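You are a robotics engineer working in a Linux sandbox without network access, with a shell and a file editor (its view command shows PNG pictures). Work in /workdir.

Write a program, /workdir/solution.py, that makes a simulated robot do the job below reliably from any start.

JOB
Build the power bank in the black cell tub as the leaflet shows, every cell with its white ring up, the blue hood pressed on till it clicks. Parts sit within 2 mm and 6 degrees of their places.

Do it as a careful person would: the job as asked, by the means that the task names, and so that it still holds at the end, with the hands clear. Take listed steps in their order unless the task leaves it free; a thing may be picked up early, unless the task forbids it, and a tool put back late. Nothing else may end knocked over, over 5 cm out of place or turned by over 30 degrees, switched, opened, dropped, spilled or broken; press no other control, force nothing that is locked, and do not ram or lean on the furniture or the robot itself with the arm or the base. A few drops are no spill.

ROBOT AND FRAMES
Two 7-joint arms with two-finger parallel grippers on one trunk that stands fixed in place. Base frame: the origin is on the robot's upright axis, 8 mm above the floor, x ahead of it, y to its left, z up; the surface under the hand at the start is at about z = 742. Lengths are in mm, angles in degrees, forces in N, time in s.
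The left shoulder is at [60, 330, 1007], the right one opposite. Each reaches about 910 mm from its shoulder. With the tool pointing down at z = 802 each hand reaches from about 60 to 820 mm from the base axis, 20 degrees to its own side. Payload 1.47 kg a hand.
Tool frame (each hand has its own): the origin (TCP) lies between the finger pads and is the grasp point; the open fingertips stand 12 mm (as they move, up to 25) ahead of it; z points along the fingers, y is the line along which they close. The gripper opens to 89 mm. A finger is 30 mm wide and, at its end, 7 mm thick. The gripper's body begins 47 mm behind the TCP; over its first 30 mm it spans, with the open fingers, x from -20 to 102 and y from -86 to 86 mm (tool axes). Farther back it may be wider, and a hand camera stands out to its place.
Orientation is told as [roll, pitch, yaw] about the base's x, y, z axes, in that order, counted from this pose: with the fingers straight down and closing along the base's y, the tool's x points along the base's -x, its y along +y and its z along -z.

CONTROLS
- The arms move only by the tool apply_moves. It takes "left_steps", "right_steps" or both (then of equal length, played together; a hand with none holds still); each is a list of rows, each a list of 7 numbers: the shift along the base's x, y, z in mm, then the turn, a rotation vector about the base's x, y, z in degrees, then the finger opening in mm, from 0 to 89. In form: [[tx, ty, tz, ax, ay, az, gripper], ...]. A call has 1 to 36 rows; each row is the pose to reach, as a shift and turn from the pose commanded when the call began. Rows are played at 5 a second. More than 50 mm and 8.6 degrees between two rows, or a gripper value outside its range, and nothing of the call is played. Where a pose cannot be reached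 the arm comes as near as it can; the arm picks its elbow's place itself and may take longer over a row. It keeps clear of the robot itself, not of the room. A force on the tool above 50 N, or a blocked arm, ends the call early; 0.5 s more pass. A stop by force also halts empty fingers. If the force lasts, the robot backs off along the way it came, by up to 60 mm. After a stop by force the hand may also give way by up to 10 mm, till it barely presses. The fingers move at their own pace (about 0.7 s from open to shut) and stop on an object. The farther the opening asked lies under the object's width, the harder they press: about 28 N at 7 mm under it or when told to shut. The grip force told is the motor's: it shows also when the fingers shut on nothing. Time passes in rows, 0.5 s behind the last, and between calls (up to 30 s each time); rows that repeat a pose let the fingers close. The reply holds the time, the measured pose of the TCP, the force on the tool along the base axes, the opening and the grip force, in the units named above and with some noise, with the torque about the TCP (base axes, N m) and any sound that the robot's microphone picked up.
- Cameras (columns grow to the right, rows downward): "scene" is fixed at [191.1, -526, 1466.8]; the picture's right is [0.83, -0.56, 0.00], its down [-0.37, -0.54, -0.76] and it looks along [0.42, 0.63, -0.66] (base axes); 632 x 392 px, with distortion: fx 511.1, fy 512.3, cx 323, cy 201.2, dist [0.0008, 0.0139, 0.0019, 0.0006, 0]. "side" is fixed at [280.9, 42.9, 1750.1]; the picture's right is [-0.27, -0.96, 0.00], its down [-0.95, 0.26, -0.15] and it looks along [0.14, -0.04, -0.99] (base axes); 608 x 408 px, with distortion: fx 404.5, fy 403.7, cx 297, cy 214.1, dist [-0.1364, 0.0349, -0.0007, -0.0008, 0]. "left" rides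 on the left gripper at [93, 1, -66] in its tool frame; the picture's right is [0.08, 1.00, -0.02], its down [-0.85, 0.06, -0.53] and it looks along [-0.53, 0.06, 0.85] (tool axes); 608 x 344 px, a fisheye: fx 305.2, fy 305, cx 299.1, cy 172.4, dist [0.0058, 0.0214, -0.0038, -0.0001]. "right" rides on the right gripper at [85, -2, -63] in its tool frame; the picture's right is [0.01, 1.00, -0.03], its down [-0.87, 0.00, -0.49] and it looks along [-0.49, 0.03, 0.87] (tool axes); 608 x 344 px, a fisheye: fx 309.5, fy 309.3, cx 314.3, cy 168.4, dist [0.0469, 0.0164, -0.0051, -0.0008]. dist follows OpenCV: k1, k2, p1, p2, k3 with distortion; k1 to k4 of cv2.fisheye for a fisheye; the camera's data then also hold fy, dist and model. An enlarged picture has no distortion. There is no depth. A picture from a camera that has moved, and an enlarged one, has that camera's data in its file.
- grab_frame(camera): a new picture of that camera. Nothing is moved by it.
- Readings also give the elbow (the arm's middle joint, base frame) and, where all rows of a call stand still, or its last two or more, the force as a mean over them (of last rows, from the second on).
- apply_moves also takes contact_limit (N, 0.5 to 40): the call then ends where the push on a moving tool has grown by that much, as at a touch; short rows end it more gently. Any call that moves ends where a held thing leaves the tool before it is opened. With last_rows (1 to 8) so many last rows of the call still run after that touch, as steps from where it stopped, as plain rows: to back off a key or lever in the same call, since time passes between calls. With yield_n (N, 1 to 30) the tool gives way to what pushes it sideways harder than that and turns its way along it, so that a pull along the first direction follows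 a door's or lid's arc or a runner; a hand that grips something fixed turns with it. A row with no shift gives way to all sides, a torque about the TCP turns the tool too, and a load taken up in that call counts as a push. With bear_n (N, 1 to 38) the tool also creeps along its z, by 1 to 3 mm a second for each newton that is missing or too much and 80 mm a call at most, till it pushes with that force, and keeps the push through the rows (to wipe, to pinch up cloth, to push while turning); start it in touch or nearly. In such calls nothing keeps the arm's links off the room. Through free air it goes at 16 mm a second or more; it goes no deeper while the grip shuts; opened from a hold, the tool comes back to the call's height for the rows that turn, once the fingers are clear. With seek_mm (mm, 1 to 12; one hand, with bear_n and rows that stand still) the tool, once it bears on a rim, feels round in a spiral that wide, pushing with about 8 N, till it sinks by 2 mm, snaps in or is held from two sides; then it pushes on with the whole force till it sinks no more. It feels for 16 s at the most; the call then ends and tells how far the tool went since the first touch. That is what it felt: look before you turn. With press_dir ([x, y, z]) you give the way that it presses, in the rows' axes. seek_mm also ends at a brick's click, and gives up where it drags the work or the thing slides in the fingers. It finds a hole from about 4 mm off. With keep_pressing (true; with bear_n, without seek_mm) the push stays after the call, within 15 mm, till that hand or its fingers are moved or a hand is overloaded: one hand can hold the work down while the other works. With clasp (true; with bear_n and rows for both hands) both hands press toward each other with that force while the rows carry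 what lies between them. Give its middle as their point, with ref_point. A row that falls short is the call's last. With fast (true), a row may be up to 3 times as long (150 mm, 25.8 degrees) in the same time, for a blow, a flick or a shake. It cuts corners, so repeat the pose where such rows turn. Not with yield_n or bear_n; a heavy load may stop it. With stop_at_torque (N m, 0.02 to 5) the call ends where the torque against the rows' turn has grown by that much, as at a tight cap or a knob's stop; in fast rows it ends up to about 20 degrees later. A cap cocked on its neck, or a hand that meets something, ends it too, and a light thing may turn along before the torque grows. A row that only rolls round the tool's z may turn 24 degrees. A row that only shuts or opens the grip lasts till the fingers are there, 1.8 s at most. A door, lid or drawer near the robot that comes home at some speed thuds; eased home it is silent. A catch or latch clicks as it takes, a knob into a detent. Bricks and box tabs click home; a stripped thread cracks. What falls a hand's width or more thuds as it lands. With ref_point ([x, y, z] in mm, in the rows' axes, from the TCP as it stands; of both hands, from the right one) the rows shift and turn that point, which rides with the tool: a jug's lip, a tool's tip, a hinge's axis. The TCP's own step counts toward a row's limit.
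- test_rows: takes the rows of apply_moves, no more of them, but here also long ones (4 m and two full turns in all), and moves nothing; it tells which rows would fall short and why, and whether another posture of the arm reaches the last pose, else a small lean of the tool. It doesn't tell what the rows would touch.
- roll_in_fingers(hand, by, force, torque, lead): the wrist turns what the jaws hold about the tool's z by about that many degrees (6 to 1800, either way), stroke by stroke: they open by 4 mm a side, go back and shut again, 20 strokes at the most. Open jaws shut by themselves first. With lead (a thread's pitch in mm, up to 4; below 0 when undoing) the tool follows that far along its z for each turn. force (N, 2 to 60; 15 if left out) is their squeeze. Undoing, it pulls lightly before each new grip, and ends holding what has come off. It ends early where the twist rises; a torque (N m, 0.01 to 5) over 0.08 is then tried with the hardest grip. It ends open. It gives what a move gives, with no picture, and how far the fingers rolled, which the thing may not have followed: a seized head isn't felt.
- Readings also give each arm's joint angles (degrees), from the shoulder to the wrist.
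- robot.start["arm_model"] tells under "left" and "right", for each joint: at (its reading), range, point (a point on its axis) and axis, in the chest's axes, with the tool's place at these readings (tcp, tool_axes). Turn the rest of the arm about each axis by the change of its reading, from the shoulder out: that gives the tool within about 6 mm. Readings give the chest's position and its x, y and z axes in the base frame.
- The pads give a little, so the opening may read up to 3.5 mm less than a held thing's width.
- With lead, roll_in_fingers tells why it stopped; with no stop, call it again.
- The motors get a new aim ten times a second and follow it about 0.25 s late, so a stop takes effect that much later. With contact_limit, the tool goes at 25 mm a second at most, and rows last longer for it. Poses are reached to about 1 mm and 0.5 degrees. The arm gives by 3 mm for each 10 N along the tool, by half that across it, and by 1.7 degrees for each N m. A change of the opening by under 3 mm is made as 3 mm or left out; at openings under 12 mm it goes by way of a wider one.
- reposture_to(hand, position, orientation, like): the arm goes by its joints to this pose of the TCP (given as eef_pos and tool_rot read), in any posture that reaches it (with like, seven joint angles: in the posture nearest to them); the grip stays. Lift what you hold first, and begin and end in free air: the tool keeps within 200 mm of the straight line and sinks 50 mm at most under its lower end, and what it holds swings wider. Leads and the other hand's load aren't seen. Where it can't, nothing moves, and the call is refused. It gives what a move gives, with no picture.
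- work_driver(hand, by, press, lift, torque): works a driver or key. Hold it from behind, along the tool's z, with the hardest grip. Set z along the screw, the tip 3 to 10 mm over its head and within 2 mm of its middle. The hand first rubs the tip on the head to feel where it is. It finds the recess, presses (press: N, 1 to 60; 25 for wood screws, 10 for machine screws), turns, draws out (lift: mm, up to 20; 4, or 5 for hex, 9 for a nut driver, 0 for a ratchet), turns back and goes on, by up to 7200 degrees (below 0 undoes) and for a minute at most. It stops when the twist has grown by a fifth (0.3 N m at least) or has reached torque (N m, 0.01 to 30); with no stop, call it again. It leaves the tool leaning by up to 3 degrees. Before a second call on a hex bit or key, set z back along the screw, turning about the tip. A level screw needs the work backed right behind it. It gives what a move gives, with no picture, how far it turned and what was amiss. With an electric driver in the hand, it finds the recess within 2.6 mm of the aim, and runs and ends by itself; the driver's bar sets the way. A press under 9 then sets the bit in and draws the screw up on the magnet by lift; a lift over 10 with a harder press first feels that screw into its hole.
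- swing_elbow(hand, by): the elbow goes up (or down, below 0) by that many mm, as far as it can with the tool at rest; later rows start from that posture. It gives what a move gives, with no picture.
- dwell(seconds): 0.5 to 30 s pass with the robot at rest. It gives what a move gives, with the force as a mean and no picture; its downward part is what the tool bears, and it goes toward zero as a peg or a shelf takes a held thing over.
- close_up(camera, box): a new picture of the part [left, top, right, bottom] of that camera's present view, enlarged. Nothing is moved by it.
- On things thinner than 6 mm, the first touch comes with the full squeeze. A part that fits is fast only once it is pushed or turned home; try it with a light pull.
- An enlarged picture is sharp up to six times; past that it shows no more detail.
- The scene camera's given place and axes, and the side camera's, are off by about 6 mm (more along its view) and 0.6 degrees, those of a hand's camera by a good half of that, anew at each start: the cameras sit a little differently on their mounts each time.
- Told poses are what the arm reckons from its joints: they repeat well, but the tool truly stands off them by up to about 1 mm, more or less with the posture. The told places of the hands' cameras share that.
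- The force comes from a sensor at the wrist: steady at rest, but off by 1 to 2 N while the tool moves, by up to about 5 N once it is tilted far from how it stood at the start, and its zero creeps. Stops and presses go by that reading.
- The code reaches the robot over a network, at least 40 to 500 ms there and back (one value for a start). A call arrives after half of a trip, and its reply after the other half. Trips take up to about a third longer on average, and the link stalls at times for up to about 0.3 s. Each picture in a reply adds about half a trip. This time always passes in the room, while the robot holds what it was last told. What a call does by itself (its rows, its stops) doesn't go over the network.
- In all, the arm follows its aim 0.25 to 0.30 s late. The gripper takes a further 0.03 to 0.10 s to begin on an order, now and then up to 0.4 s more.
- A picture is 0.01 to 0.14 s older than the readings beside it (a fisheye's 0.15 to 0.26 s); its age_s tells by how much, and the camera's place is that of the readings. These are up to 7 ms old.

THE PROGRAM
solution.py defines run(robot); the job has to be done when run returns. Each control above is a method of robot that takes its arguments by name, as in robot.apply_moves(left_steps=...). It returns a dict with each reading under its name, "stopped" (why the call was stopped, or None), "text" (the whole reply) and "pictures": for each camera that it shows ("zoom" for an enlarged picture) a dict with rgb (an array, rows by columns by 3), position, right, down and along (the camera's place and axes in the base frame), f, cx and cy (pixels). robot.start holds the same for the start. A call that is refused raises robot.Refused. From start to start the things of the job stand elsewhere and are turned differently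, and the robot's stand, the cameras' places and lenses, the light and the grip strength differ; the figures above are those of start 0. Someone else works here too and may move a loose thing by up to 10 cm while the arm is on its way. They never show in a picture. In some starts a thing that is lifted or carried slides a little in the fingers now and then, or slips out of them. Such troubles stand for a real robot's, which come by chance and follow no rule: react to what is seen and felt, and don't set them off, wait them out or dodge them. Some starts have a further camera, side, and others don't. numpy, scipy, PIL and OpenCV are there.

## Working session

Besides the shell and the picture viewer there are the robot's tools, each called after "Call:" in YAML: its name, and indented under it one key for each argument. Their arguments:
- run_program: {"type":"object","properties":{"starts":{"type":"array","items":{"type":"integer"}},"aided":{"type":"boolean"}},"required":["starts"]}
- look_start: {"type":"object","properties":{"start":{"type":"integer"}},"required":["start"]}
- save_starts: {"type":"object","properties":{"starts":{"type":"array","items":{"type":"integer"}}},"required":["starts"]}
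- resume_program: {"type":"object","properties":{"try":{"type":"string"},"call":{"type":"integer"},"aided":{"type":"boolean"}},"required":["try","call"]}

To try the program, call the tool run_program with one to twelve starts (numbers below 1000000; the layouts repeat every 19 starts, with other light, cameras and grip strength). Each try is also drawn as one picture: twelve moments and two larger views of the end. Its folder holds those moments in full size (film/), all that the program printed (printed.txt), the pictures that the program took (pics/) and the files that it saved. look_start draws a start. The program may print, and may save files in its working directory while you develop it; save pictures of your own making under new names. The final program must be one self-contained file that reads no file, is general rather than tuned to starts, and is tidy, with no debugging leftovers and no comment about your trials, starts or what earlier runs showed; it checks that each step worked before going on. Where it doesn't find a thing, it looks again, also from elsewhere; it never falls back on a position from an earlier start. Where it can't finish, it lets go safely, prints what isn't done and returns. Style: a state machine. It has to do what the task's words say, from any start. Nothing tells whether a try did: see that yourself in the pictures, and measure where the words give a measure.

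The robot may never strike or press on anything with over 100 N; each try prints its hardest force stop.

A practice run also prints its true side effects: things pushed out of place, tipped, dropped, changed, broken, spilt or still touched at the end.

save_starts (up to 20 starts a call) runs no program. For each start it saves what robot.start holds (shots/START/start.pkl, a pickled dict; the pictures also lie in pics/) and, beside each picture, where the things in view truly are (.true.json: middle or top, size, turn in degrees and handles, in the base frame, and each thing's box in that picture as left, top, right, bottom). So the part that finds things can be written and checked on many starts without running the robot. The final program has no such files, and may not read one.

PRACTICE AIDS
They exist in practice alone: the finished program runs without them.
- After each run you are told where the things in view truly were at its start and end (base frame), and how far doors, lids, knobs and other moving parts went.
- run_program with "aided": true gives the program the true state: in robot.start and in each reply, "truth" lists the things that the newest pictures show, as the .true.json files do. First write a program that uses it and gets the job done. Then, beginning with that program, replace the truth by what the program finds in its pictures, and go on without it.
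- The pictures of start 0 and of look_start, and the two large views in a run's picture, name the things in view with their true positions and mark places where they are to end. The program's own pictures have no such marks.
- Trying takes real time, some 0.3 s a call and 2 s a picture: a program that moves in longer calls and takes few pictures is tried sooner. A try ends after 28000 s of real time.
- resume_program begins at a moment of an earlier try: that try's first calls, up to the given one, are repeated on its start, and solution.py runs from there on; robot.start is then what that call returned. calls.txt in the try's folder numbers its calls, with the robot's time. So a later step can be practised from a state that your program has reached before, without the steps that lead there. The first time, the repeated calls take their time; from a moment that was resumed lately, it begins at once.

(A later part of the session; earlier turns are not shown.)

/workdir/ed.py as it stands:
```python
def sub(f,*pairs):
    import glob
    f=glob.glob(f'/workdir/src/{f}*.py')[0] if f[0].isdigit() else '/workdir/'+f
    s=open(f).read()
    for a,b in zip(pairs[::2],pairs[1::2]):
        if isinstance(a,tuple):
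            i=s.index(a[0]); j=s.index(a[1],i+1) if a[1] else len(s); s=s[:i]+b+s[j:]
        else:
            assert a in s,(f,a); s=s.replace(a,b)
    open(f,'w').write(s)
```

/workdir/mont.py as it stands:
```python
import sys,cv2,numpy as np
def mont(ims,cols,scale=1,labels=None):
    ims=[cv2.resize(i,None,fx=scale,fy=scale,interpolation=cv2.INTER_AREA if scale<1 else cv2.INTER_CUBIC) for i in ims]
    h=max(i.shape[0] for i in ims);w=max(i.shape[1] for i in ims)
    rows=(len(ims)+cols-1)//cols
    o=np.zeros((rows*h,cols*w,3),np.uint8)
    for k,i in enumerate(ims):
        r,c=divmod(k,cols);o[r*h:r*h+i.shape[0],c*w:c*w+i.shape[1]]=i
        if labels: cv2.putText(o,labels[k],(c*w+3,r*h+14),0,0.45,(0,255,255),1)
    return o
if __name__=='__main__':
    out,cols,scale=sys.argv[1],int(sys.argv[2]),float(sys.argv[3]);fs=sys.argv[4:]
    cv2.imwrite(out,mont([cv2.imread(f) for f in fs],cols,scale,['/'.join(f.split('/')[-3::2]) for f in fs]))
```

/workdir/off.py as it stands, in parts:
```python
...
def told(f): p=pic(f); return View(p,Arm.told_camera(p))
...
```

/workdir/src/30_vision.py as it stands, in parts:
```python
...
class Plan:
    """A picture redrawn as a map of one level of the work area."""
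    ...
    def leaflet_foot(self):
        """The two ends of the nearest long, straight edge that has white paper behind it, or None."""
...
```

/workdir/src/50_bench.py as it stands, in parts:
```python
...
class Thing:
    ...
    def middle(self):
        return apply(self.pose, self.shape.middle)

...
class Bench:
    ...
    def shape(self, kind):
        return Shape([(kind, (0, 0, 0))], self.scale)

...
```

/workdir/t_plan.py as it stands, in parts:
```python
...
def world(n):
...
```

```bash
cd /workdir && python - <<'EOF'
import cv2, numpy as np
a=cv2.imread('runs/053_start163/v057.jpg'); b=cv2.imread('runs/053_start163/film/00_0s.png')
a=cv2.resize(a,(500,500)); b=cv2.resize(b,(800,500)); cv2.imwrite('m.png',np.hstack([a,b]))
EOF
sed -n '/^class Plan/,$p' src/30*.py; cat ortho.py | head -30; cat off.py | head -30
```

```text
class Plan:
    """A picture redrawn as a map of one level of the work area."""
    LOW, HIGH, GRAIN = np.array([160.0, -480.0]), np.array([960.0, 420.0]), 1.2

    def __init__(self, view, level, hidden=(), walls=()):
        reach = view.on_level(np.mgrid[0:1:3j, 0:1:3j].reshape(2, -1).T * view.extent, level)[:, :2]
        low, high = np.clip(reach.min(0), self.LOW, self.HIGH - 20), np.clip(reach.max(0), self.LOW + 20, self.HIGH)
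        x, y = np.meshgrid(*(np.arange(a, b, self.GRAIN) for a, b in zip(low, high)), indexing="ij")
        self.points = np.dstack([x, y, np.full(x.shape, level)])
        pixels = view.project(self.points)
        mask = np.ones(view.rgb.shape[:2], np.uint8)
        for corners in [*hidden, *(apply(where, prism.corners) for prism, where in view.blinds)]:
            cv2.fillConvexPoly(mask, cv2.convexHull(np.rint(view.project(corners)).astype(np.int32)), 0)
        self.rgb = view.sample(pixels)
        self.open = view.shows(pixels) & (view.sample(pixels, cv2.erode(mask, np.ones((5, 5)))) > 0)
        for wall in walls:
            self.open &= (self.points - wall[3]) @ wall[0] < -wall[4, 0] - 3

    def patches(self, hue, size):
        """The places where a patch of that hue and size stands out, each with how much it does."""
        rgb = cv2.GaussianBlur(self.rgb, (0, 0), 0.8)
        if hue == "striped":
            value = 8 * np.sqrt(np.abs(cv2.cornerMinEigenVal(np.log(self.rgb[..., 2] + 20), 9)))
        elif hue == "bright":
            value = np.log(rgb[..., 1:].min(2) + 8)
        elif hue == "dark":
            value = -np.log(cv2.erode(rgb, np.ones((5, 5))).max(2) + 8)
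        elif hue == "green":
            value = np.clip(hue_value(hue, rgb), 1.0, 2.2) * np.clip(1 + 3 * hue_value(hue, rgb[..., ::-1]), 0, 1)
            value = np.maximum(value, 1.0)
        else:
            value = np.maximum(hue_value(hue, rgb), -0.3 if hue == "olive" else 1.3)
        cells = size / self.GRAIN
        window = np.ones((int(min(cells, 60) * 1.2) + 5,) * 2, np.uint8)
        peaks = cv2.morphologyEx(value, cv2.MORPH_TOPHAT, window) * self.open
        peaks = cv2.GaussianBlur(peaks, (0, 0), cells / 4, borderType=cv2.BORDER_CONSTANT)
        rows, columns = np.nonzero((peaks >= ndimage.maximum_filter(peaks, int(cells))) & (peaks > 0.03))
        return zip(self.points[rows, columns], peaks[rows, columns])

    def leaflet_foot(self):
        """The two ends of the nearest long, straight edge that has white paper behind it, or None."""
        low, high = self.rgb.min(2), self.rgb.max(2)
        paper = (low > 0.55 * np.percentile(low[self.open], 98)) & (low > 0.68 * high) & self.open
        paper = cv2.morphologyEx(paper.astype(np.uint8), cv2.MORPH_CLOSE, np.ones((5, 5)))
        labels, _ = ndimage.label(paper)
        paper = (np.bincount(labels.ravel())[labels] * self.GRAIN ** 2 > 7000) & (labels > 0)
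        first = paper.argmax(0)
        edge = self.points[first, np.arange(len(first)), :2][first * self.GRAIN > 300]
        best = edge[:0]
        for a in np.radians(np.arange(-35, 36)):
            depth = edge @ [np.cos(a), np.sin(a)]
            on_line = np.abs(depth[:, None] - depth) < 4
            if len(edge) and on_line.sum(1).max() > len(best):
                best = edge[on_line[on_line.sum(1).argmax()]]
        return (best[0], best[-1]) if len(best) * self.GRAIN > 150 else None


def clearest_patches(plans, hue, size, near, count):
    """Where the plans show the clearest patches of that hue and size; those near the given point count more."""
    patches = [patch for plan in plans for patch in plan.patches(hue, size)]
    patches.sort(key=lambda patch: -patch[1] / (1 + (length((patch[0] - near)[:2]) / 220) ** 2))
    return spaced([point for point, _ in patches], size / 2.5, count)


def white_rings(view, middle, half=130, grain=0.6):
    """The white rings with a green rim on the level of that middle, the clearest first."""
    x, y = np.meshgrid(*[np.arange(-half, half, grain)] * 2)
    points = middle + np.dstack([x, y, 0 * x])
    rgb = cv2.GaussianBlur(view.sample(view.project(points)), (0, 0), 0.7)
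    red, green = np.log(rgb[..., 0] + 8), hue_value("green", rgb)
    merit = np.zeros(red.shape)
    ways = [np.array([np.sin(a), np.cos(a)]) / grain for a in np.linspace(0, 2 * np.pi, 16, endpoint=False)]
    for radius in (5.6, 6.2, 6.8, 7.4, 8.0):
        total = 0
        for way in ways:
            inner, outer = (np.rint(way * (radius + off)).astype(int) for off in (-1.2, 1.0))
            step = np.minimum(3 * (np.roll(red, inner, (0, 1)) - np.roll(red, outer, (0, 1))),
                              2 * (np.roll(green, outer, (0, 1)) - np.roll(green, inner, (0, 1))))
            total = total + np.clip(step, -1, 1) / len(ways)
        merit = np.maximum(merit, total)
    smooth = cv2.GaussianBlur(merit, (0, 0), 1.0)
    peaks = (smooth >= ndimage.maximum_filter(smooth, int(20 / grain))) & (merit > 0.75)
    return points[peaks][np.argsort(-smooth[peaks])]
from cal1 import *
from mont import mont
c=pickle.load(open('cal8.pkl','rb'))['right']
def tr(n): return [t for t in S['truth'] if n in t['name']][-1]
def ortho(z,t,h,half,n=500):
    a=np.radians(t['yaw']); R=np.array([[np.cos(a),-np.sin(a)],[np.sin(a),np.cos(a)]])
    ny=int(n*.76); k=2*half/n
    X,Y=np.meshgrid((np.arange(n)-n/2)*k,-(np.arange(ny)-ny/2)*k)
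    P=np.dstack([np.dstack([X,Y])@R.T+t['centre'][:2],np.full_like(X,h)])
    u=proj(z,P,c).astype(np.float32)
    im=cv2.remap(z['rgb'][...,::-1].copy(),u[...,0],u[...,1],cv2.INTER_CUBIC)
    im=(255*(im/255.)**.7).astype(np.uint8)
    st=5 if half>20 else 2
    for v in range(-40,41,st):
        x=int(round(v/k+n/2)); y=int(round(-v/k+ny/2))
        cv2.line(im,(x,ny-1),(x,ny-8),(0,255,255)); cv2.line(im,(0,y),(8,y),(0,255,255))
        if v%(2*st)==0: cv2.putText(im,str(v),(x-8,ny-10),0,.35,(0,255,255)); cv2.putText(im,str(v),(10,y+4),0,.35,(0,255,255))
    return im
if __name__=='__main__':
    L=[('tub','tub0',776.2,38),('tub','tub2',776.2,38),('frame','frame0',760,38),('frame','frame2',760,38),('power board','board0',762,32),('power board','board3',771.2,32),('gauge','gauge0',768.3,14),('button','button0',772.5,12),('button','button1',772.5,16)]
    for n in ('tub','frame','power board','gauge','button','hood','rest','rack'): print(tr(n))
    cv2.imwrite('/tmp/m.png',mont([ortho(S[v],tr(n),h,hf) for n,v,h,hf in L],3))
import sys,pickle,time,glob,json
for _f in sorted(glob.glob('/workdir/src/*.py')): exec(compile(open(_f).read(),_f,'exec'))
from mont import mont
np.set_printoptions(suppress=True,linewidth=170,precision=2)
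def pic(f):
    d=json.load(open(f[:-4]+'.json')); d={k:np.array(v) if isinstance(v,list) else v for k,v in d.items()}; d['rgb']=cv2.imread(f)[...,::-1]; return d
def told(f): p=pic(f); return View(p,Arm.told_camera(p))
def draw(v,sh,P,gam=.8,im=None):
    if im is None: im=(255*(np.clip(v.rgb[...,::-1],0,255)/255)**gam).astype(np.uint8).copy()
    if P is None: return im
    e=visible_edges(v,sh,P)
    if len(e.points)==0: return im
    g,c=match_edges(v,e,4)
    for p,gg,k in zip(e.pixels,g,c): cv2.circle(im,tuple(int(t) for t in np.rint(p*16)),22,(0,255,0) if k>.2 and abs(gg)<2 else (0,0,255),-1,cv2.LINE_AA,4)
    return im
def show(ims,cols=3,sc=.7,labels=None): cv2.imwrite('/tmp/m.png',mont(ims,cols,sc,labels))
def _prism(d): p=Prism.__new__(Prism); p.__dict__.update({'facing':0,**d}); return p
def load(run,n):
    tag,pic,cam,tool,bl,sh,guess,P=pickle.load(open(f'/workdir/runs/{run}/v{n:03d}.pkl','rb'))
    pic['rgb']=cv2.imdecode(pic['rgb'],1); v=View(pic,cam,[(_prism(p),w) for p,w in bl]); v.tool=tool
    S=Shape.__new__(Shape); S.__dict__.update(sh); S.prisms=[_prism(p) for p in S.prisms]; S.marks=[(*m,range(99))[:4] for m in S.marks]
    return v,S,guess,P
def pairs(run):
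    L=open(f'/workdir/runs/{run}/log.txt').read().splitlines(); out=[]; s=1
    for i,l in enumerate(L):
        w=l.split()
        if w and w[0]=='scale': s=float(w[1])
        if w and w[0].isupper() and 't=' in l: state,kind,arm=w[:3]
        if w and w[0]=='joint' and L[i-1].split()[0][0]=='v' and L[i-2].split()[0][0]=='v': out.append((state,kind,arm,s,int(L[i-2].split()[0][1:]),int(L[i-1].split()[0][1:])))
    return out
```

View /workdir/m.png

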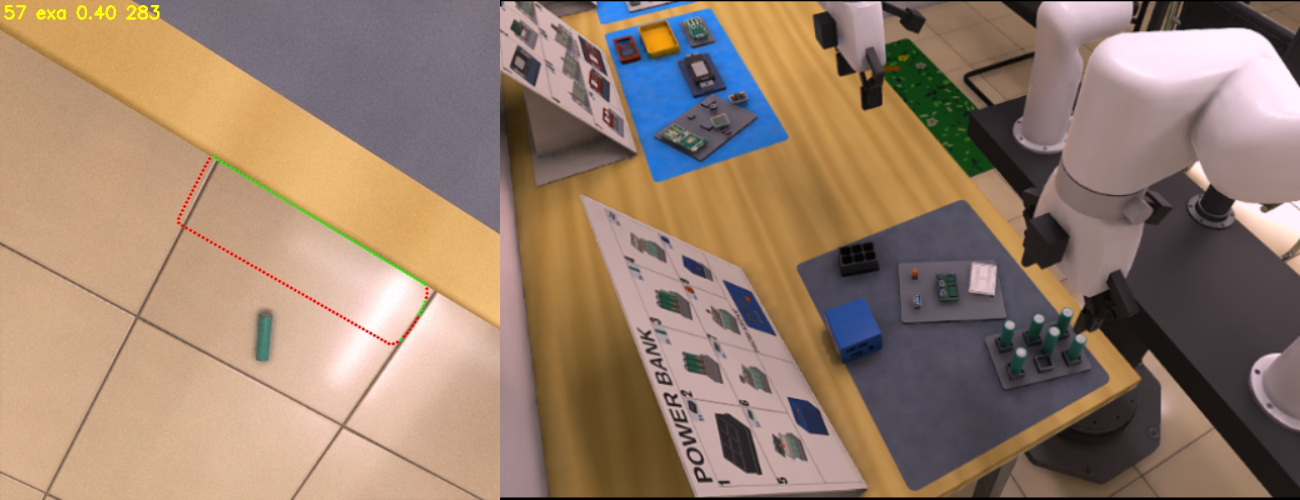

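```bash
cd /workdir && python - <<'EOF'
from ed import sub
sub('30', '''

def clearest_patches(''', '''
    def mat(self, places):
        """The points of the plain mat on which things stand at these places."""
        among = np.zeros(self.open.shape, np.uint8)
        cells = (np.array(places) - self.points[0, 0, :2])[:, ::-1] / self.GRAIN
        among = cv2.fillConvexPoly(among, cv2.convexHull(cells.astype(np.int32)), 1).astype(bool) & self.open
        tone = np.log(cv2.GaussianBlur(self.rgb, (0, 0), 1.2) + 20)
        off = tone - np.median(tone[among], 0)
        alike = (np.abs(off.mean(2)) < 0.3) & (np.ptp(off, axis=2) < 0.13) & self.open
        labels, _ = ndimage.label(ndimage.binary_opening(alike, iterations=9))
        return self.points[np.isin(labels, labels[among]) & (labels > 0), :2]


def clearest_patches(''')
EOF
cat > t_mat.py <<'EOF'
from t_plan import *
import os
runs = {}
for d in sorted(glob.glob('runs/0*_start*')):
    if glob.glob(d + '/pics/*') and d[5:8] in sys.argv[1:]: runs[int(d.split('start')[1]) % 19] = d
ims = []
for n, d in sorted(runs.items()):
    b, bank = world(n)
    fs = sorted(glob.glob(d + '/pics/*_left.png') + glob.glob(d + '/pics/*_right.png'))
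    f = [f for f in fs if int(os.path.basename(f)[:3]) > 10][0]
    v = told(f); pl = Plan(v, b.table); places = [t.middle[:2] for t in b.things]
    pts = pl.mat(places); foot = pl.leaflet_foot()
    im = np.zeros((667, 750, 3), np.uint8); o = ((pl.points[0, 0, :2] - Plan.LOW) / 1.2).astype(int)
    r = (np.clip(pl.rgb[..., ::-1], 0, 255) * pl.open[..., None]).astype(np.uint8)[:667 - o[0], :750 - o[1]]; im[o[0]:o[0] + r.shape[0], o[1]:o[1] + r.shape[1]] = r
    px = lambda p: ((np.array(p) - Plan.LOW) / 1.2)[:, ::-1].astype(np.int32)
    cv2.polylines(im, [cv2.convexHull(px([*pts, *places]))], True, (0, 255, 0), 4)
    cv2.polylines(im, [cv2.convexHull(px([*(foot or []), *places]))], True, (0, 0, 255), 3)
    im = cv2.resize(im[::-1, ::-1][100:], (300, 227), interpolation=cv2.INTER_AREA); cv2.putText(im, str(n), (4, 18), 0, .6, (0, 255, 255), 2); ims.append(im)
ims += [ims[0] * 0] * (-len(ims) % 5)
cv2.imwrite('m.png', np.vstack([np.hstack(ims[i:i + 5]) for i in range(0, len(ims), 5)]))
EOF
python t_mat.py 049 050 051
```

```text
(no output)
```

View /workdir/m.png

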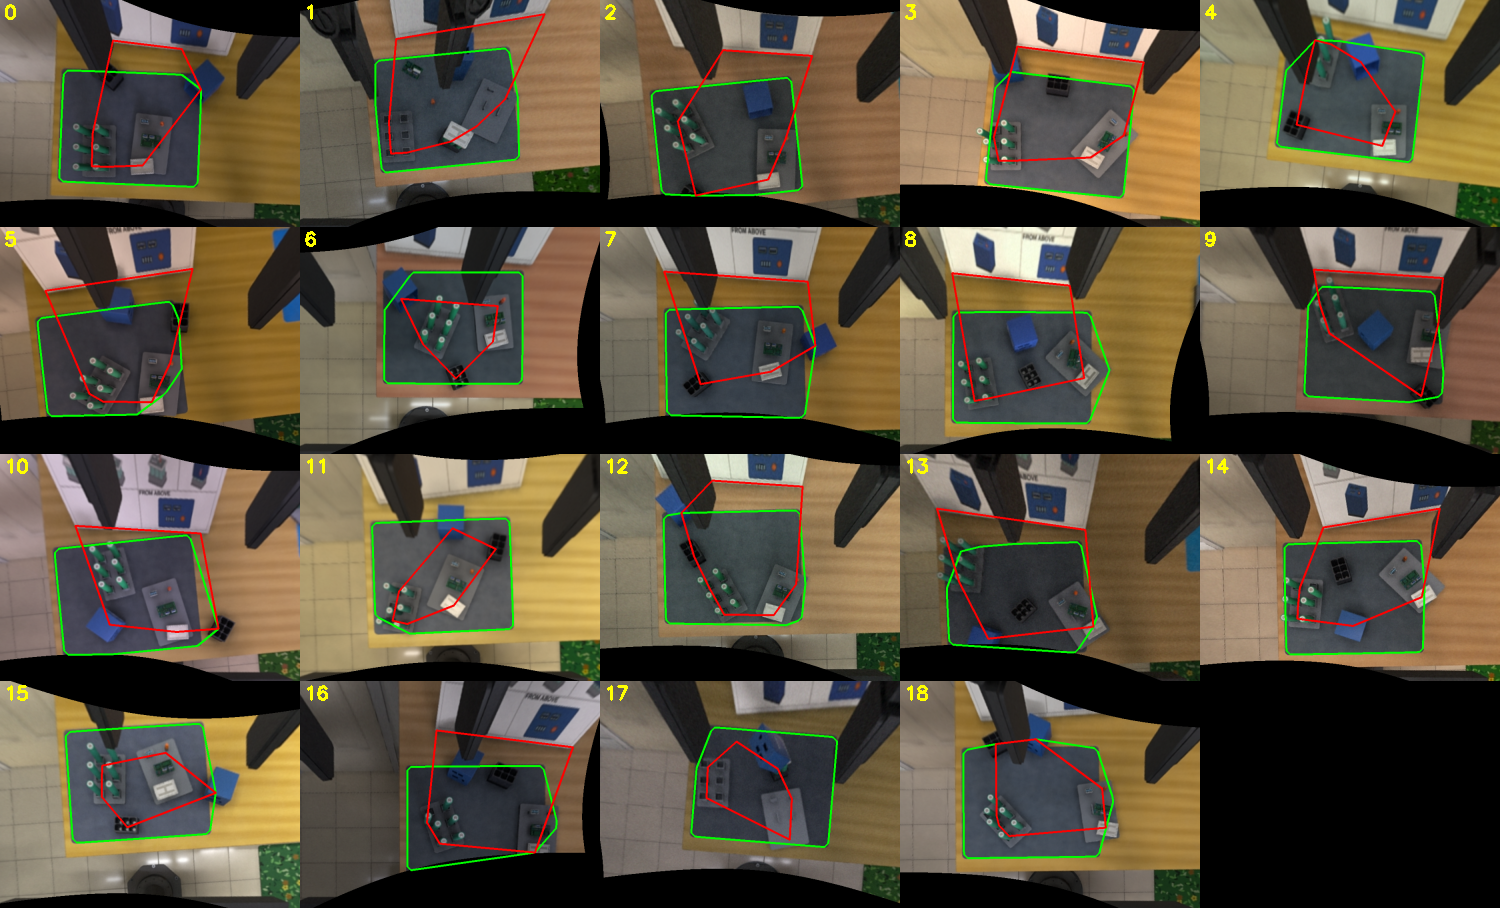

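```bash
cd /workdir && ls && wc -l src/*.py && cat mk.sh && grep -n "outline" src/*.py t_*.py
```

```text
a.py
a12.txt
a6.txt
b.py
cal1.py
cal8.pkl
dbg.py
dims.py
dims2.py
dims3.py
ed.py
ev_survey.py
holes.pkl
ins.sh
lg.sh
lg2.sh
m.png
m118.png
margins.py
mk.sh
mont.py
off.py
old
ortho.py
p2.py
peek.py
pics
presstest.py
rs.py
runs
shots
sl.py
solution.py
src
start0
summ.py
t_aisle.py
t_btn.py
t_cal.py
t_cal2.py
t_cmp.py
t_drop.py
t_face.py
t_holes.py
t_holes2.py
t_hood.py
t_lay.py
t_leaf.py
t_mat.py
t_move.py
t_only_survey.py
t_pairs.py
t_plan.py
t_prop.py
t_q.py
t_reach.py
t_small.py
t_stray.py
t_survey.py
t_top.py
t_under.py
xlib.py
zs.py
   110 src/10_geometry.py
   106 src/20_shapes.py
   328 src/30_vision.py
   251 src/40_arm.py
   475 src/50_bench.py
   239 src/60_plan.py
   453 src/70_build.py
  1962 total
#!/bin/sh
cd /workdir; if [ "$1" = final ]; then cat src/*.py > solution.py; else cat src/*.py dbg.py $1 > solution.py; fi; python -c "import solution"
src/20_shapes.py:5:# A body is an upright prism whose outline shows against its background by its hue. A mark is a flat
src/30_vision.py:94:    """Points on the outlines and marks of a shape that the view should show."""
src/50_bench.py:82:    """The share of the outlines of the hood's holes that is found; a middling one if no view faces that end."""
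src/50_bench.py:93:    """Cells and the hood have one outline either way round: that fit, or a reversed one whose marks match better."""
src/50_bench.py:144:        self.things, self.stands, self.leaflet, self.outline = [], {}, [], []
src/50_bench.py:319:                self.outline += list(foot)
src/50_bench.py:475:        self.outline += [thing.middle[:2] for thing in self.things]
src/60_plan.py:143:        hull = cv2.convexHull(np.array(bench.outline, np.float32))
t_plan.py:19:    b.outline=[t.middle[:2] for t in b.things]
t_plan.py:22:        b.leaflet=[box([0,-240,-100],[250,240,350],pose(f,a))]; b.outline+=[(f+s*200*a[:,1])[:2] for s in (-1,1)]
t_survey.py:21:    b.find_leaflet(); out.append(f'leaflet {np.round(b.outline).tolist()}')
t_survey.py:23:        p=np.r_[np.mean(b.outline,0),b.table]; a=b.working
```

```bash
cd /workdir && cat src/30*.py && cat t_mat.py
```

```text
# ---------------------------------------------------------------- pictures and model fitting

def hue_value(hue, rgb):
    """How much a colour is of the given hue; a clear edge makes a step of about 1."""
    r, g, b = rgb[..., 0], rgb[..., 1], rgb[..., 2]
    total = r + g + b + 24
    if hue in ("bright", "dark"):
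        return np.log(total) * (4.0 if hue == "bright" else -5.0)
    if hue in ("green", "white"):
        return (g - r) / total * (12.0 if hue == "green" else -10.0)
    if hue == "black":
        return -3.0 * np.log(g + 8)
    if hue == "hole":
        return -3.0 * np.log(np.maximum(b - r, 0) + 12)
    if hue == "olive":
        return (g - b - 1.4 * np.abs(r - 0.94 * g)) / total * 14.0
    return (b - r if hue == "blue" else r - g) / total * 8.0


class View:
    """A picture with its camera's pose. Blinds are (prism, pose) pairs that may hide what is looked for."""

    def __init__(self, picture, camera, blinds=()):
        self.picture, self.camera, self.blinds = picture, camera, list(blinds)
        self.rgb = picture["rgb"].astype(np.float32)
        self.f = picture["f"]
        self.focal = np.array([self.f, picture.get("fy", self.f)])
        self.centre = np.array([picture["cx"], picture["cy"]])
        self.fisheye = np.array(picture["dist"], float) if picture.get("model") == "fisheye" else None
        self.extent = np.array(self.rgb.shape[1::-1])

    @property
    def eye(self):
        return self.camera[:3, 3]

    def behind(self, blinds):
        twin = copy.copy(self)
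        twin.blinds = self.blinds + blinds
        return twin

    def project(self, points):
        q = (np.asarray(points, float) - self.eye) @ self.camera[:3, :3]
        if self.fisheye is None:
            return q[..., :2] / np.maximum(q[..., 2:], 1e-3) * self.focal + self.centre
        off = np.maximum(np.linalg.norm(q[..., :2], axis=-1, keepdims=True), 1e-9)
        a = np.minimum(np.arctan2(off, q[..., 2:]), 1.4)
        bent = a * (1 + sum(k * a ** (2 * i + 2) for i, k in enumerate(self.fisheye)))
        return q[..., :2] / off * bent * self.focal + self.centre

    def rays(self, pixels):
        flat = (np.asarray(pixels, float).reshape(-1, 2) - self.centre) / self.focal
        if self.fisheye is not None:
            flat = cv2.fisheye.undistortPoints(flat[:, None], np.eye(3), self.fisheye)[:, 0]
        return unit(np.c_[flat, np.ones(len(flat))]) @ self.camera[:3, :3].T

    def on_level(self, pixels, z):
        rays = self.rays(pixels)
        return self.eye + rays * ((z - self.eye[2]) / np.minimum(rays[:, 2:], -1e-3))

    def shows(self, pixels, border=3):
        return ((pixels >= border) & (pixels < self.extent - 1 - border)).all(-1)

    def pixels_per_mm(self, point):
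        reach = point - self.eye
        return self.f / (reach @ self.camera[:3, 2] if self.fisheye is None else length(reach))

    def sample(self, pixels, image=None):
        pixels = pixels.astype(np.float32)
        return cv2.remap(self.rgb if image is None else image, pixels[..., 0], pixels[..., 1],
                         cv2.INTER_LINEAR, borderMode=cv2.BORDER_REPLICATE)


Edges = namedtuple("Edges", "points pixels normals hues hidden")


def walk(view, loop, spacing):
    """Evenly spaced points of a closed convex line, with its outward normals in the picture."""
    loop = np.r_[loop, loop[:1]]
    flat = view.project(loop)
    steps = np.diff(flat, axis=0)
    run = np.r_[0, np.cumsum(np.linalg.norm(steps, axis=1) + 1e-9)]
    count = int(np.clip(run[-1] / spacing, 8, 240))
    at = (np.arange(count) + 0.5) * run[-1] / count
    side = np.searchsorted(run, at) - 1
    share = ((at - run[side]) / (run[side + 1] - run[side]))[:, None]
    normals = unit(steps[side] @ [[0, 1], [-1, 0]])
    normals *= np.sign(((flat[side] - flat.mean(0)) * normals).sum())
    return loop[side] * (1 - share) + loop[side + 1] * share, normals


def visible_edges(view, shape, place, count=60):
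    """Points on the outlines and marks of a shape that the view should show."""
    spacing = max(2.5, shape.size * view.pixels_per_mm(apply(place, shape.middle)) / count)
    back = inverse(place)
    eye = apply(back, view.eye)
    figures = []
    for index, prism in enumerate(shape.prisms):
        if prism.hue and prism.facing * eye[2] >= 0:
            corners = apply(place, prism.corners)
            hull = cv2.convexHull(view.project(corners).astype(np.float32), returnPoints=False)[:, 0]
            figures.append((*walk(view, corners[hull], spacing), prism.hue, index))
    for index, (hue, loop, facing, _) in enumerate(shape.marks, len(shape.prisms)):
        if unit(eye - loop[0])[2] * facing > 0.2:
            figures.append((*walk(view, apply(place, loop), spacing), hue, index))
    points, normals = (np.concatenate([figure[i] for figure in figures]) for i in (0, 1))
    hues, owner = (np.concatenate([[figure[i]] * len(figure[0]) for figure in figures]) for i in (2, 3))
    pixels, local = view.project(points), apply(back, points)
    near = 1 - 1.2 / np.linalg.norm(points - view.eye, axis=1)
    seen = np.ones(len(points), bool)
    for index, prism in enumerate(shape.prisms):
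        enter = prism.pierce(eye, local)
        its_marks = [i for i, mark in enumerate(shape.marks, len(shape.prisms)) if index in mark[3]]
        inside = (local @ prism.normals.T < prism.offsets + 0.2).all(1) & np.isin(owner, its_marks)
        merges = (hues == prism.hue) & (owner < len(shape.prisms)) & np.isfinite(enter)
        seen &= (owner == index) | ~((enter < near) & ~inside | merges)
        sunk = inside & (local[:, 2] < prism.offsets[-2] - 5) & (eye[2] > local[:, 2])
        if sunk.any():
            mouth = eye + (local[sunk] - eye) * np.minimum(enter[sunk], 1)[:, None]
            middles = np.array([shape.marks[i - len(shape.prisms)][1].mean(0) for i in owner[sunk]])
            seen[sunk] &= np.abs(mouth - middles)[:, :2].max(1) < 8
    facing = seen.sum()
    seen &= view.shows(pixels)
    for prism, where in view.blinds:
        back = inverse(where)
        seen &= prism.pierce(apply(back, view.eye), apply(back, points), 0.5) > 1
    return Edges(points[seen], pixels[seen], normals[seen], hues[seen], facing - seen.sum())


def match_edges(view, edges, reach):
    """For each model edge point: how many pixels outward the picture has that edge, and how clear it is."""
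    step = max(0.5, reach / 20)
    along = np.arange(-np.ceil(reach / step) - 6, np.ceil(reach / step) + 7) * step
    lines = edges.pixels[:, None] + edges.normals[:, None] * along[:, None]
    aside = edges.normals[:, None] @ [[0, 1], [-1, 0]]
    profile = np.mean([view.sample(lines + aside * k) for k in (-2, -1, 0, 1, 2)], 0)
    slope = np.linalg.norm(ndimage.gaussian_filter1d(profile, 1.6, axis=1, order=1), axis=2)
    profile = ndimage.uniform_filter1d(profile, 3, axis=1)
    value = np.zeros(slope.shape)
    for hue in set(edges.hues):
        value[edges.hues == hue] = hue_value(hue, profile[edges.hues == hue])
    contrast = value[:, :-10] - value[:, 10:]
    before, here, after, along = slope[:, 4:-6], slope[:, 5:-5], slope[:, 6:-4], along[5:-5]
    peak = here >= ndimage.maximum_filter1d(slope, 7, axis=1)[:, 5:-5]
    merit = np.where(peak, np.tanh(contrast), 0) * np.exp(-0.5 * (along / reach) ** 2)
    best = np.arange(len(merit)), merit.argmax(1)
    fine = 0.5 * (after[best] - before[best]) / np.maximum(2 * here[best] - before[best] - after[best], 1e-6)
    clear = np.clip((contrast[best] - 0.25) / 0.5, 0, 1) * peak[best]
    return along[best[1]] + np.clip(fine, -1, 1) * step, clear


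Fit = namedtuple("Fit", "pose score seen hidden")
NO_FIT = Fit(None, 0.0, 0, 1)


def fit_pose(views, shape, guess, spread, reaches=(2.0, 1.0, 0.5), axes=np.eye(3), start=None):
    """Moves a shape till its edges lie on those of the pictures.

    spread tells how far the guess may be off: three shifts and three turns, in the given axes.
    The shape's size, the glare round its edges and by how much two views miss each other are fitted too.
    The score is the share of the expected edges that were found.
    """
    place = (guess if start is None else start).copy()
    prior = np.r_[1 / np.asarray(spread, float), 2.0, 2.0, 1.2, 2.0]
    extras, fit = np.zeros(4), NO_FIT
    for reach in (*reaches, reaches[-1]):
        middle = apply(place, shape.middle)
        rows, gaps, weights, units, hidden = [], [], [], [], 0
        for view, other in zip(views, views[::-1]):
            apart = unit(np.cross(middle - view.eye, middle - other.eye))
            edges = visible_edges(view, shape, shifted(place, apart * extras[3]))
            hidden += edges.hidden
            if len(edges.points) < 8:
                continue
            per_mm = view.pixels_per_mm(middle)
            gap, clear = match_edges(view, edges, max(2.5, reach * per_mm))
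            moved = np.stack([view.project(edges.points + 0.1 * axis) - edges.pixels for axis in (X, Y, Z)], 1)
            shift = 10 * (moved * edges.normals[:, None]).sum(2)
            lighter = np.isin(edges.hues, ("bright", "white")) * 1.0 - np.isin(edges.hues, ("dark", "black"))
            coloured = np.isin(edges.hues, ("green", "blue", "orange"))
            lever = edges.points - middle
            rows.append(np.c_[shift @ axes, np.radians(np.cross(lever, shift)) @ axes, lighter, coloured,
                              (lever * shift).sum(1) / 100, shift @ apart])
            gaps.append(gap)
            weights.append(clear)
            units.append(np.full(len(gap), max(per_mm, 4.0)))
        if not rows:
            return NO_FIT
        rows, gaps, weights, units = map(np.concatenate, (rows, gaps, weights, units))
        gaps = gaps - rows[:, 6:9] @ extras[:3]
        state = np.r_[(middle - apply(guess, shape.middle)) @ axes, turn_vector(place @ inverse(guess)) @ axes, extras]
        change, trust = np.zeros(10), 40 * len(views) / len(gaps) / (0.25 + (0.04 * units) ** 2)
        for tolerance in np.geomspace(reach, max(reach / 5, 0.12), 6):
            w = trust * weights / (1 + ((gaps - rows @ change) / (tolerance * units)) ** 2) ** 2
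            change = np.linalg.solve(rows.T @ (rows * w[:, None]) + np.diag(prior ** 2),
                                     rows.T @ (gaps * w) - state * prior ** 2)
        spin = turn(axes @ change[3:6])
        place = pose(middle + axes @ change[:3] + spin @ (place[:3, 3] - middle), spin @ place[:3, :3])
        extras += change[6:]
        found = (weights > 0.2) & (np.abs(gaps - rows @ change) < 0.35 * units)
        fit = Fit(place, float(found.mean()), len(gaps), hidden / (hidden + len(gaps)))
    return fit


def search(view, shape, guesses, radius, keep=3):
    """Slides each guess over the picture, up to radius away on its level; gives the best few poses."""
    grain = float(np.clip(shape.size / 45, 0.6, 1.6))
    per_mm = view.pixels_per_mm(guesses[0][:3, 3])
    shrink = min(1.0, 1.5 / (grain * per_mm))
    small = cv2.resize(view.rgb, None, fx=shrink, fy=shrink, interpolation=cv2.INTER_AREA)
    span = int(np.ceil(radius * per_mm * shrink))
    windows, results = {}, []
    for guess in guesses:
        edges = visible_edges(view, shape, guess, 24)
        if len(edges.points) < 12:
            continue
        total = 0
        for hue in set(edges.hues):
            if hue not in windows:
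                value = np.pad(hue_value(hue, cv2.GaussianBlur(small, (0, 0), 0.6)), span + 4, mode="edge")
                windows[hue] = np.lib.stride_tricks.sliding_window_view(value, (2 * span + 1,) * 2)
            at, out = (edges.pixels[edges.hues == hue] + 0.5) * shrink + 3.5, edges.normals[edges.hues == hue]
            inner, outer = np.rint(at - 1.3 * out).astype(int), np.rint(at + 1.1 * out).astype(int)
            step = windows[hue][inner[:, 1], inner[:, 0]] - windows[hue][outer[:, 1], outer[:, 0]]
            total = total + np.clip(step, -0.5, 1).sum(0)
        row, column = np.unravel_index(total.argmax(), total.shape)
        middle = apply(guess, shape.middle)
        pixel = view.project(middle) + np.array([column - span, row - span]) / shrink
        place = shifted(guess, view.on_level(pixel, middle[2])[0] - middle)
        results.append((total.max() / (len(edges.points) + 10), place))
    return [place for _, place in sorted(results, key=lambda result: -result[0])[:keep]]


class Plan:
    """A picture redrawn as a map of one level of the work area."""
    LOW, HIGH, GRAIN = np.array([160.0, -480.0]), np.array([960.0, 420.0]), 1.2

    def __init__(self, view, level, hidden=(), walls=()):
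        reach = view.on_level(np.mgrid[0:1:3j, 0:1:3j].reshape(2, -1).T * view.extent, level)[:, :2]
        low, high = np.clip(reach.min(0), self.LOW, self.HIGH - 20), np.clip(reach.max(0), self.LOW + 20, self.HIGH)
        x, y = np.meshgrid(*(np.arange(a, b, self.GRAIN) for a, b in zip(low, high)), indexing="ij")
        self.points = np.dstack([x, y, np.full(x.shape, level)])
        pixels = view.project(self.points)
        mask = np.ones(view.rgb.shape[:2], np.uint8)
        for corners in [*hidden, *(apply(where, prism.corners) for prism, where in view.blinds)]:
            cv2.fillConvexPoly(mask, cv2.convexHull(np.rint(view.project(corners)).astype(np.int32)), 0)
        self.rgb = view.sample(pixels)
        self.open = view.shows(pixels) & (view.sample(pixels, cv2.erode(mask, np.ones((5, 5)))) > 0)
        for wall in walls:
            self.open &= (self.points - wall[3]) @ wall[0] < -wall[4, 0] - 3

    def patches(self, hue, size):
        """The places where a patch of that hue and size stands out, each with how much it does."""
        rgb = cv2.GaussianBlur(self.rgb, (0, 0), 0.8)
        if hue == "striped":
            value = 8 * np.sqrt(np.abs(cv2.cornerMinEigenVal(np.log(self.rgb[..., 2] + 20), 9)))
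        elif hue == "bright":
            value = np.log(rgb[..., 1:].min(2) + 8)
        elif hue == "dark":
            value = -np.log(cv2.erode(rgb, np.ones((5, 5))).max(2) + 8)
        elif hue == "green":
            value = np.clip(hue_value(hue, rgb), 1.0, 2.2) * np.clip(1 + 3 * hue_value(hue, rgb[..., ::-1]), 0, 1)
            value = np.maximum(value, 1.0)
        else:
            value = np.maximum(hue_value(hue, rgb), -0.3 if hue == "olive" else 1.3)
        cells = size / self.GRAIN
        window = np.ones((int(min(cells, 60) * 1.2) + 5,) * 2, np.uint8)
        peaks = cv2.morphologyEx(value, cv2.MORPH_TOPHAT, window) * self.open
        peaks = cv2.GaussianBlur(peaks, (0, 0), cells / 4, borderType=cv2.BORDER_CONSTANT)
        rows, columns = np.nonzero((peaks >= ndimage.maximum_filter(peaks, int(cells))) & (peaks > 0.03))
        return zip(self.points[rows, columns], peaks[rows, columns])

    def leaflet_foot(self):
        """The two ends of the nearest long, straight edge that has white paper behind it, or None."""
        low, high = self.rgb.min(2), self.rgb.max(2)
        paper = (low > 0.55 * np.percentile(low[self.open], 98)) & (low > 0.68 * high) & self.open
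        paper = cv2.morphologyEx(paper.astype(np.uint8), cv2.MORPH_CLOSE, np.ones((5, 5)))
        labels, _ = ndimage.label(paper)
        paper = (np.bincount(labels.ravel())[labels] * self.GRAIN ** 2 > 7000) & (labels > 0)
        first = paper.argmax(0)
        edge = self.points[first, np.arange(len(first)), :2][first * self.GRAIN > 300]
        best = edge[:0]
        for a in np.radians(np.arange(-35, 36)):
            depth = edge @ [np.cos(a), np.sin(a)]
            on_line = np.abs(depth[:, None] - depth) < 4
            if len(edge) and on_line.sum(1).max() > len(best):
                best = edge[on_line[on_line.sum(1).argmax()]]
        return (best[0], best[-1]) if len(best) * self.GRAIN > 150 else None

    def mat(self, places):
        """The points of the plain mat on which things stand at these places."""
        among = np.zeros(self.open.shape, np.uint8)
        cells = (np.array(places) - self.points[0, 0, :2])[:, ::-1] / self.GRAIN
        among = cv2.fillConvexPoly(among, cv2.convexHull(cells.astype(np.int32)), 1).astype(bool) & self.open
        tone = np.log(cv2.GaussianBlur(self.rgb, (0, 0), 1.2) + 20)
        off = tone - np.median(tone[among], 0)
        alike = (np.abs(off.mean(2)) < 0.3) & (np.ptp(off, axis=2) < 0.13) & self.open
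        labels, _ = ndimage.label(ndimage.binary_opening(alike, iterations=9))
        return self.points[np.isin(labels, labels[among]) & (labels > 0), :2]


def clearest_patches(plans, hue, size, near, count):
    """Where the plans show the clearest patches of that hue and size; those near the given point count more."""
    patches = [patch for plan in plans for patch in plan.patches(hue, size)]
    patches.sort(key=lambda patch: -patch[1] / (1 + (length((patch[0] - near)[:2]) / 220) ** 2))
    return spaced([point for point, _ in patches], size / 2.5, count)


def white_rings(view, middle, half=130, grain=0.6):
    """The white rings with a green rim on the level of that middle, the clearest first."""
    x, y = np.meshgrid(*[np.arange(-half, half, grain)] * 2)
    points = middle + np.dstack([x, y, 0 * x])
    rgb = cv2.GaussianBlur(view.sample(view.project(points)), (0, 0), 0.7)
    red, green = np.log(rgb[..., 0] + 8), hue_value("green", rgb)
    merit = np.zeros(red.shape)
    ways = [np.array([np.sin(a), np.cos(a)]) / grain for a in np.linspace(0, 2 * np.pi, 16, endpoint=False)]
    for radius in (5.6, 6.2, 6.8, 7.4, 8.0):
        total = 0
        for way in ways:
            inner, outer = (np.rint(way * (radius + off)).astype(int) for off in (-1.2, 1.0))
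            step = np.minimum(3 * (np.roll(red, inner, (0, 1)) - np.roll(red, outer, (0, 1))),
                              2 * (np.roll(green, outer, (0, 1)) - np.roll(green, inner, (0, 1))))
            total = total + np.clip(step, -1, 1) / len(ways)
        merit = np.maximum(merit, total)
    smooth = cv2.GaussianBlur(merit, (0, 0), 1.0)
    peaks = (smooth >= ndimage.maximum_filter(smooth, int(20 / grain))) & (merit > 0.75)
    return points[peaks][np.argsort(-smooth[peaks])]
from t_plan import *
import os
runs = {}
for d in sorted(glob.glob('runs/0*_start*')):
    if glob.glob(d + '/pics/*') and d[5:8] in sys.argv[1:]: runs[int(d.split('start')[1]) % 19] = d
ims = []
for n, d in sorted(runs.items()):
    b, bank = world(n)
    fs = sorted(glob.glob(d + '/pics/*_left.png') + glob.glob(d + '/pics/*_right.png'))
    f = [f for f in fs if int(os.path.basename(f)[:3]) > 10][0]
    v = told(f); pl = Plan(v, b.table); places = [t.middle[:2] for t in b.things]
    pts = pl.mat(places); foot = pl.leaflet_foot()
    im = np.zeros((667, 750, 3), np.uint8); o = ((pl.points[0, 0, :2] - Plan.LOW) / 1.2).astype(int)
    r = (np.clip(pl.rgb[..., ::-1], 0, 255) * pl.open[..., None]).astype(np.uint8)[:667 - o[0], :750 - o[1]]; im[o[0]:o[0] + r.shape[0], o[1]:o[1] + r.shape[1]] = r
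    px = lambda p: ((np.array(p) - Plan.LOW) / 1.2)[:, ::-1].astype(np.int32)
    cv2.polylines(im, [cv2.convexHull(px([*pts, *places]))], True, (0, 255, 0), 4)
    cv2.polylines(im, [cv2.convexHull(px([*(foot or []), *places]))], True, (0, 0, 255), 3)
    im = cv2.resize(im[::-1, ::-1][100:], (300, 227), interpolation=cv2.INTER_AREA); cv2.putText(im, str(n), (4, 18), 0, .6, (0, 255, 255), 2); ims.append(im)
ims += [ims[0] * 0] * (-len(ims) % 5)
cv2.imwrite('m.png', np.vstack([np.hstack(ims[i:i + 5]) for i in range(0, len(ims), 5)]))
```

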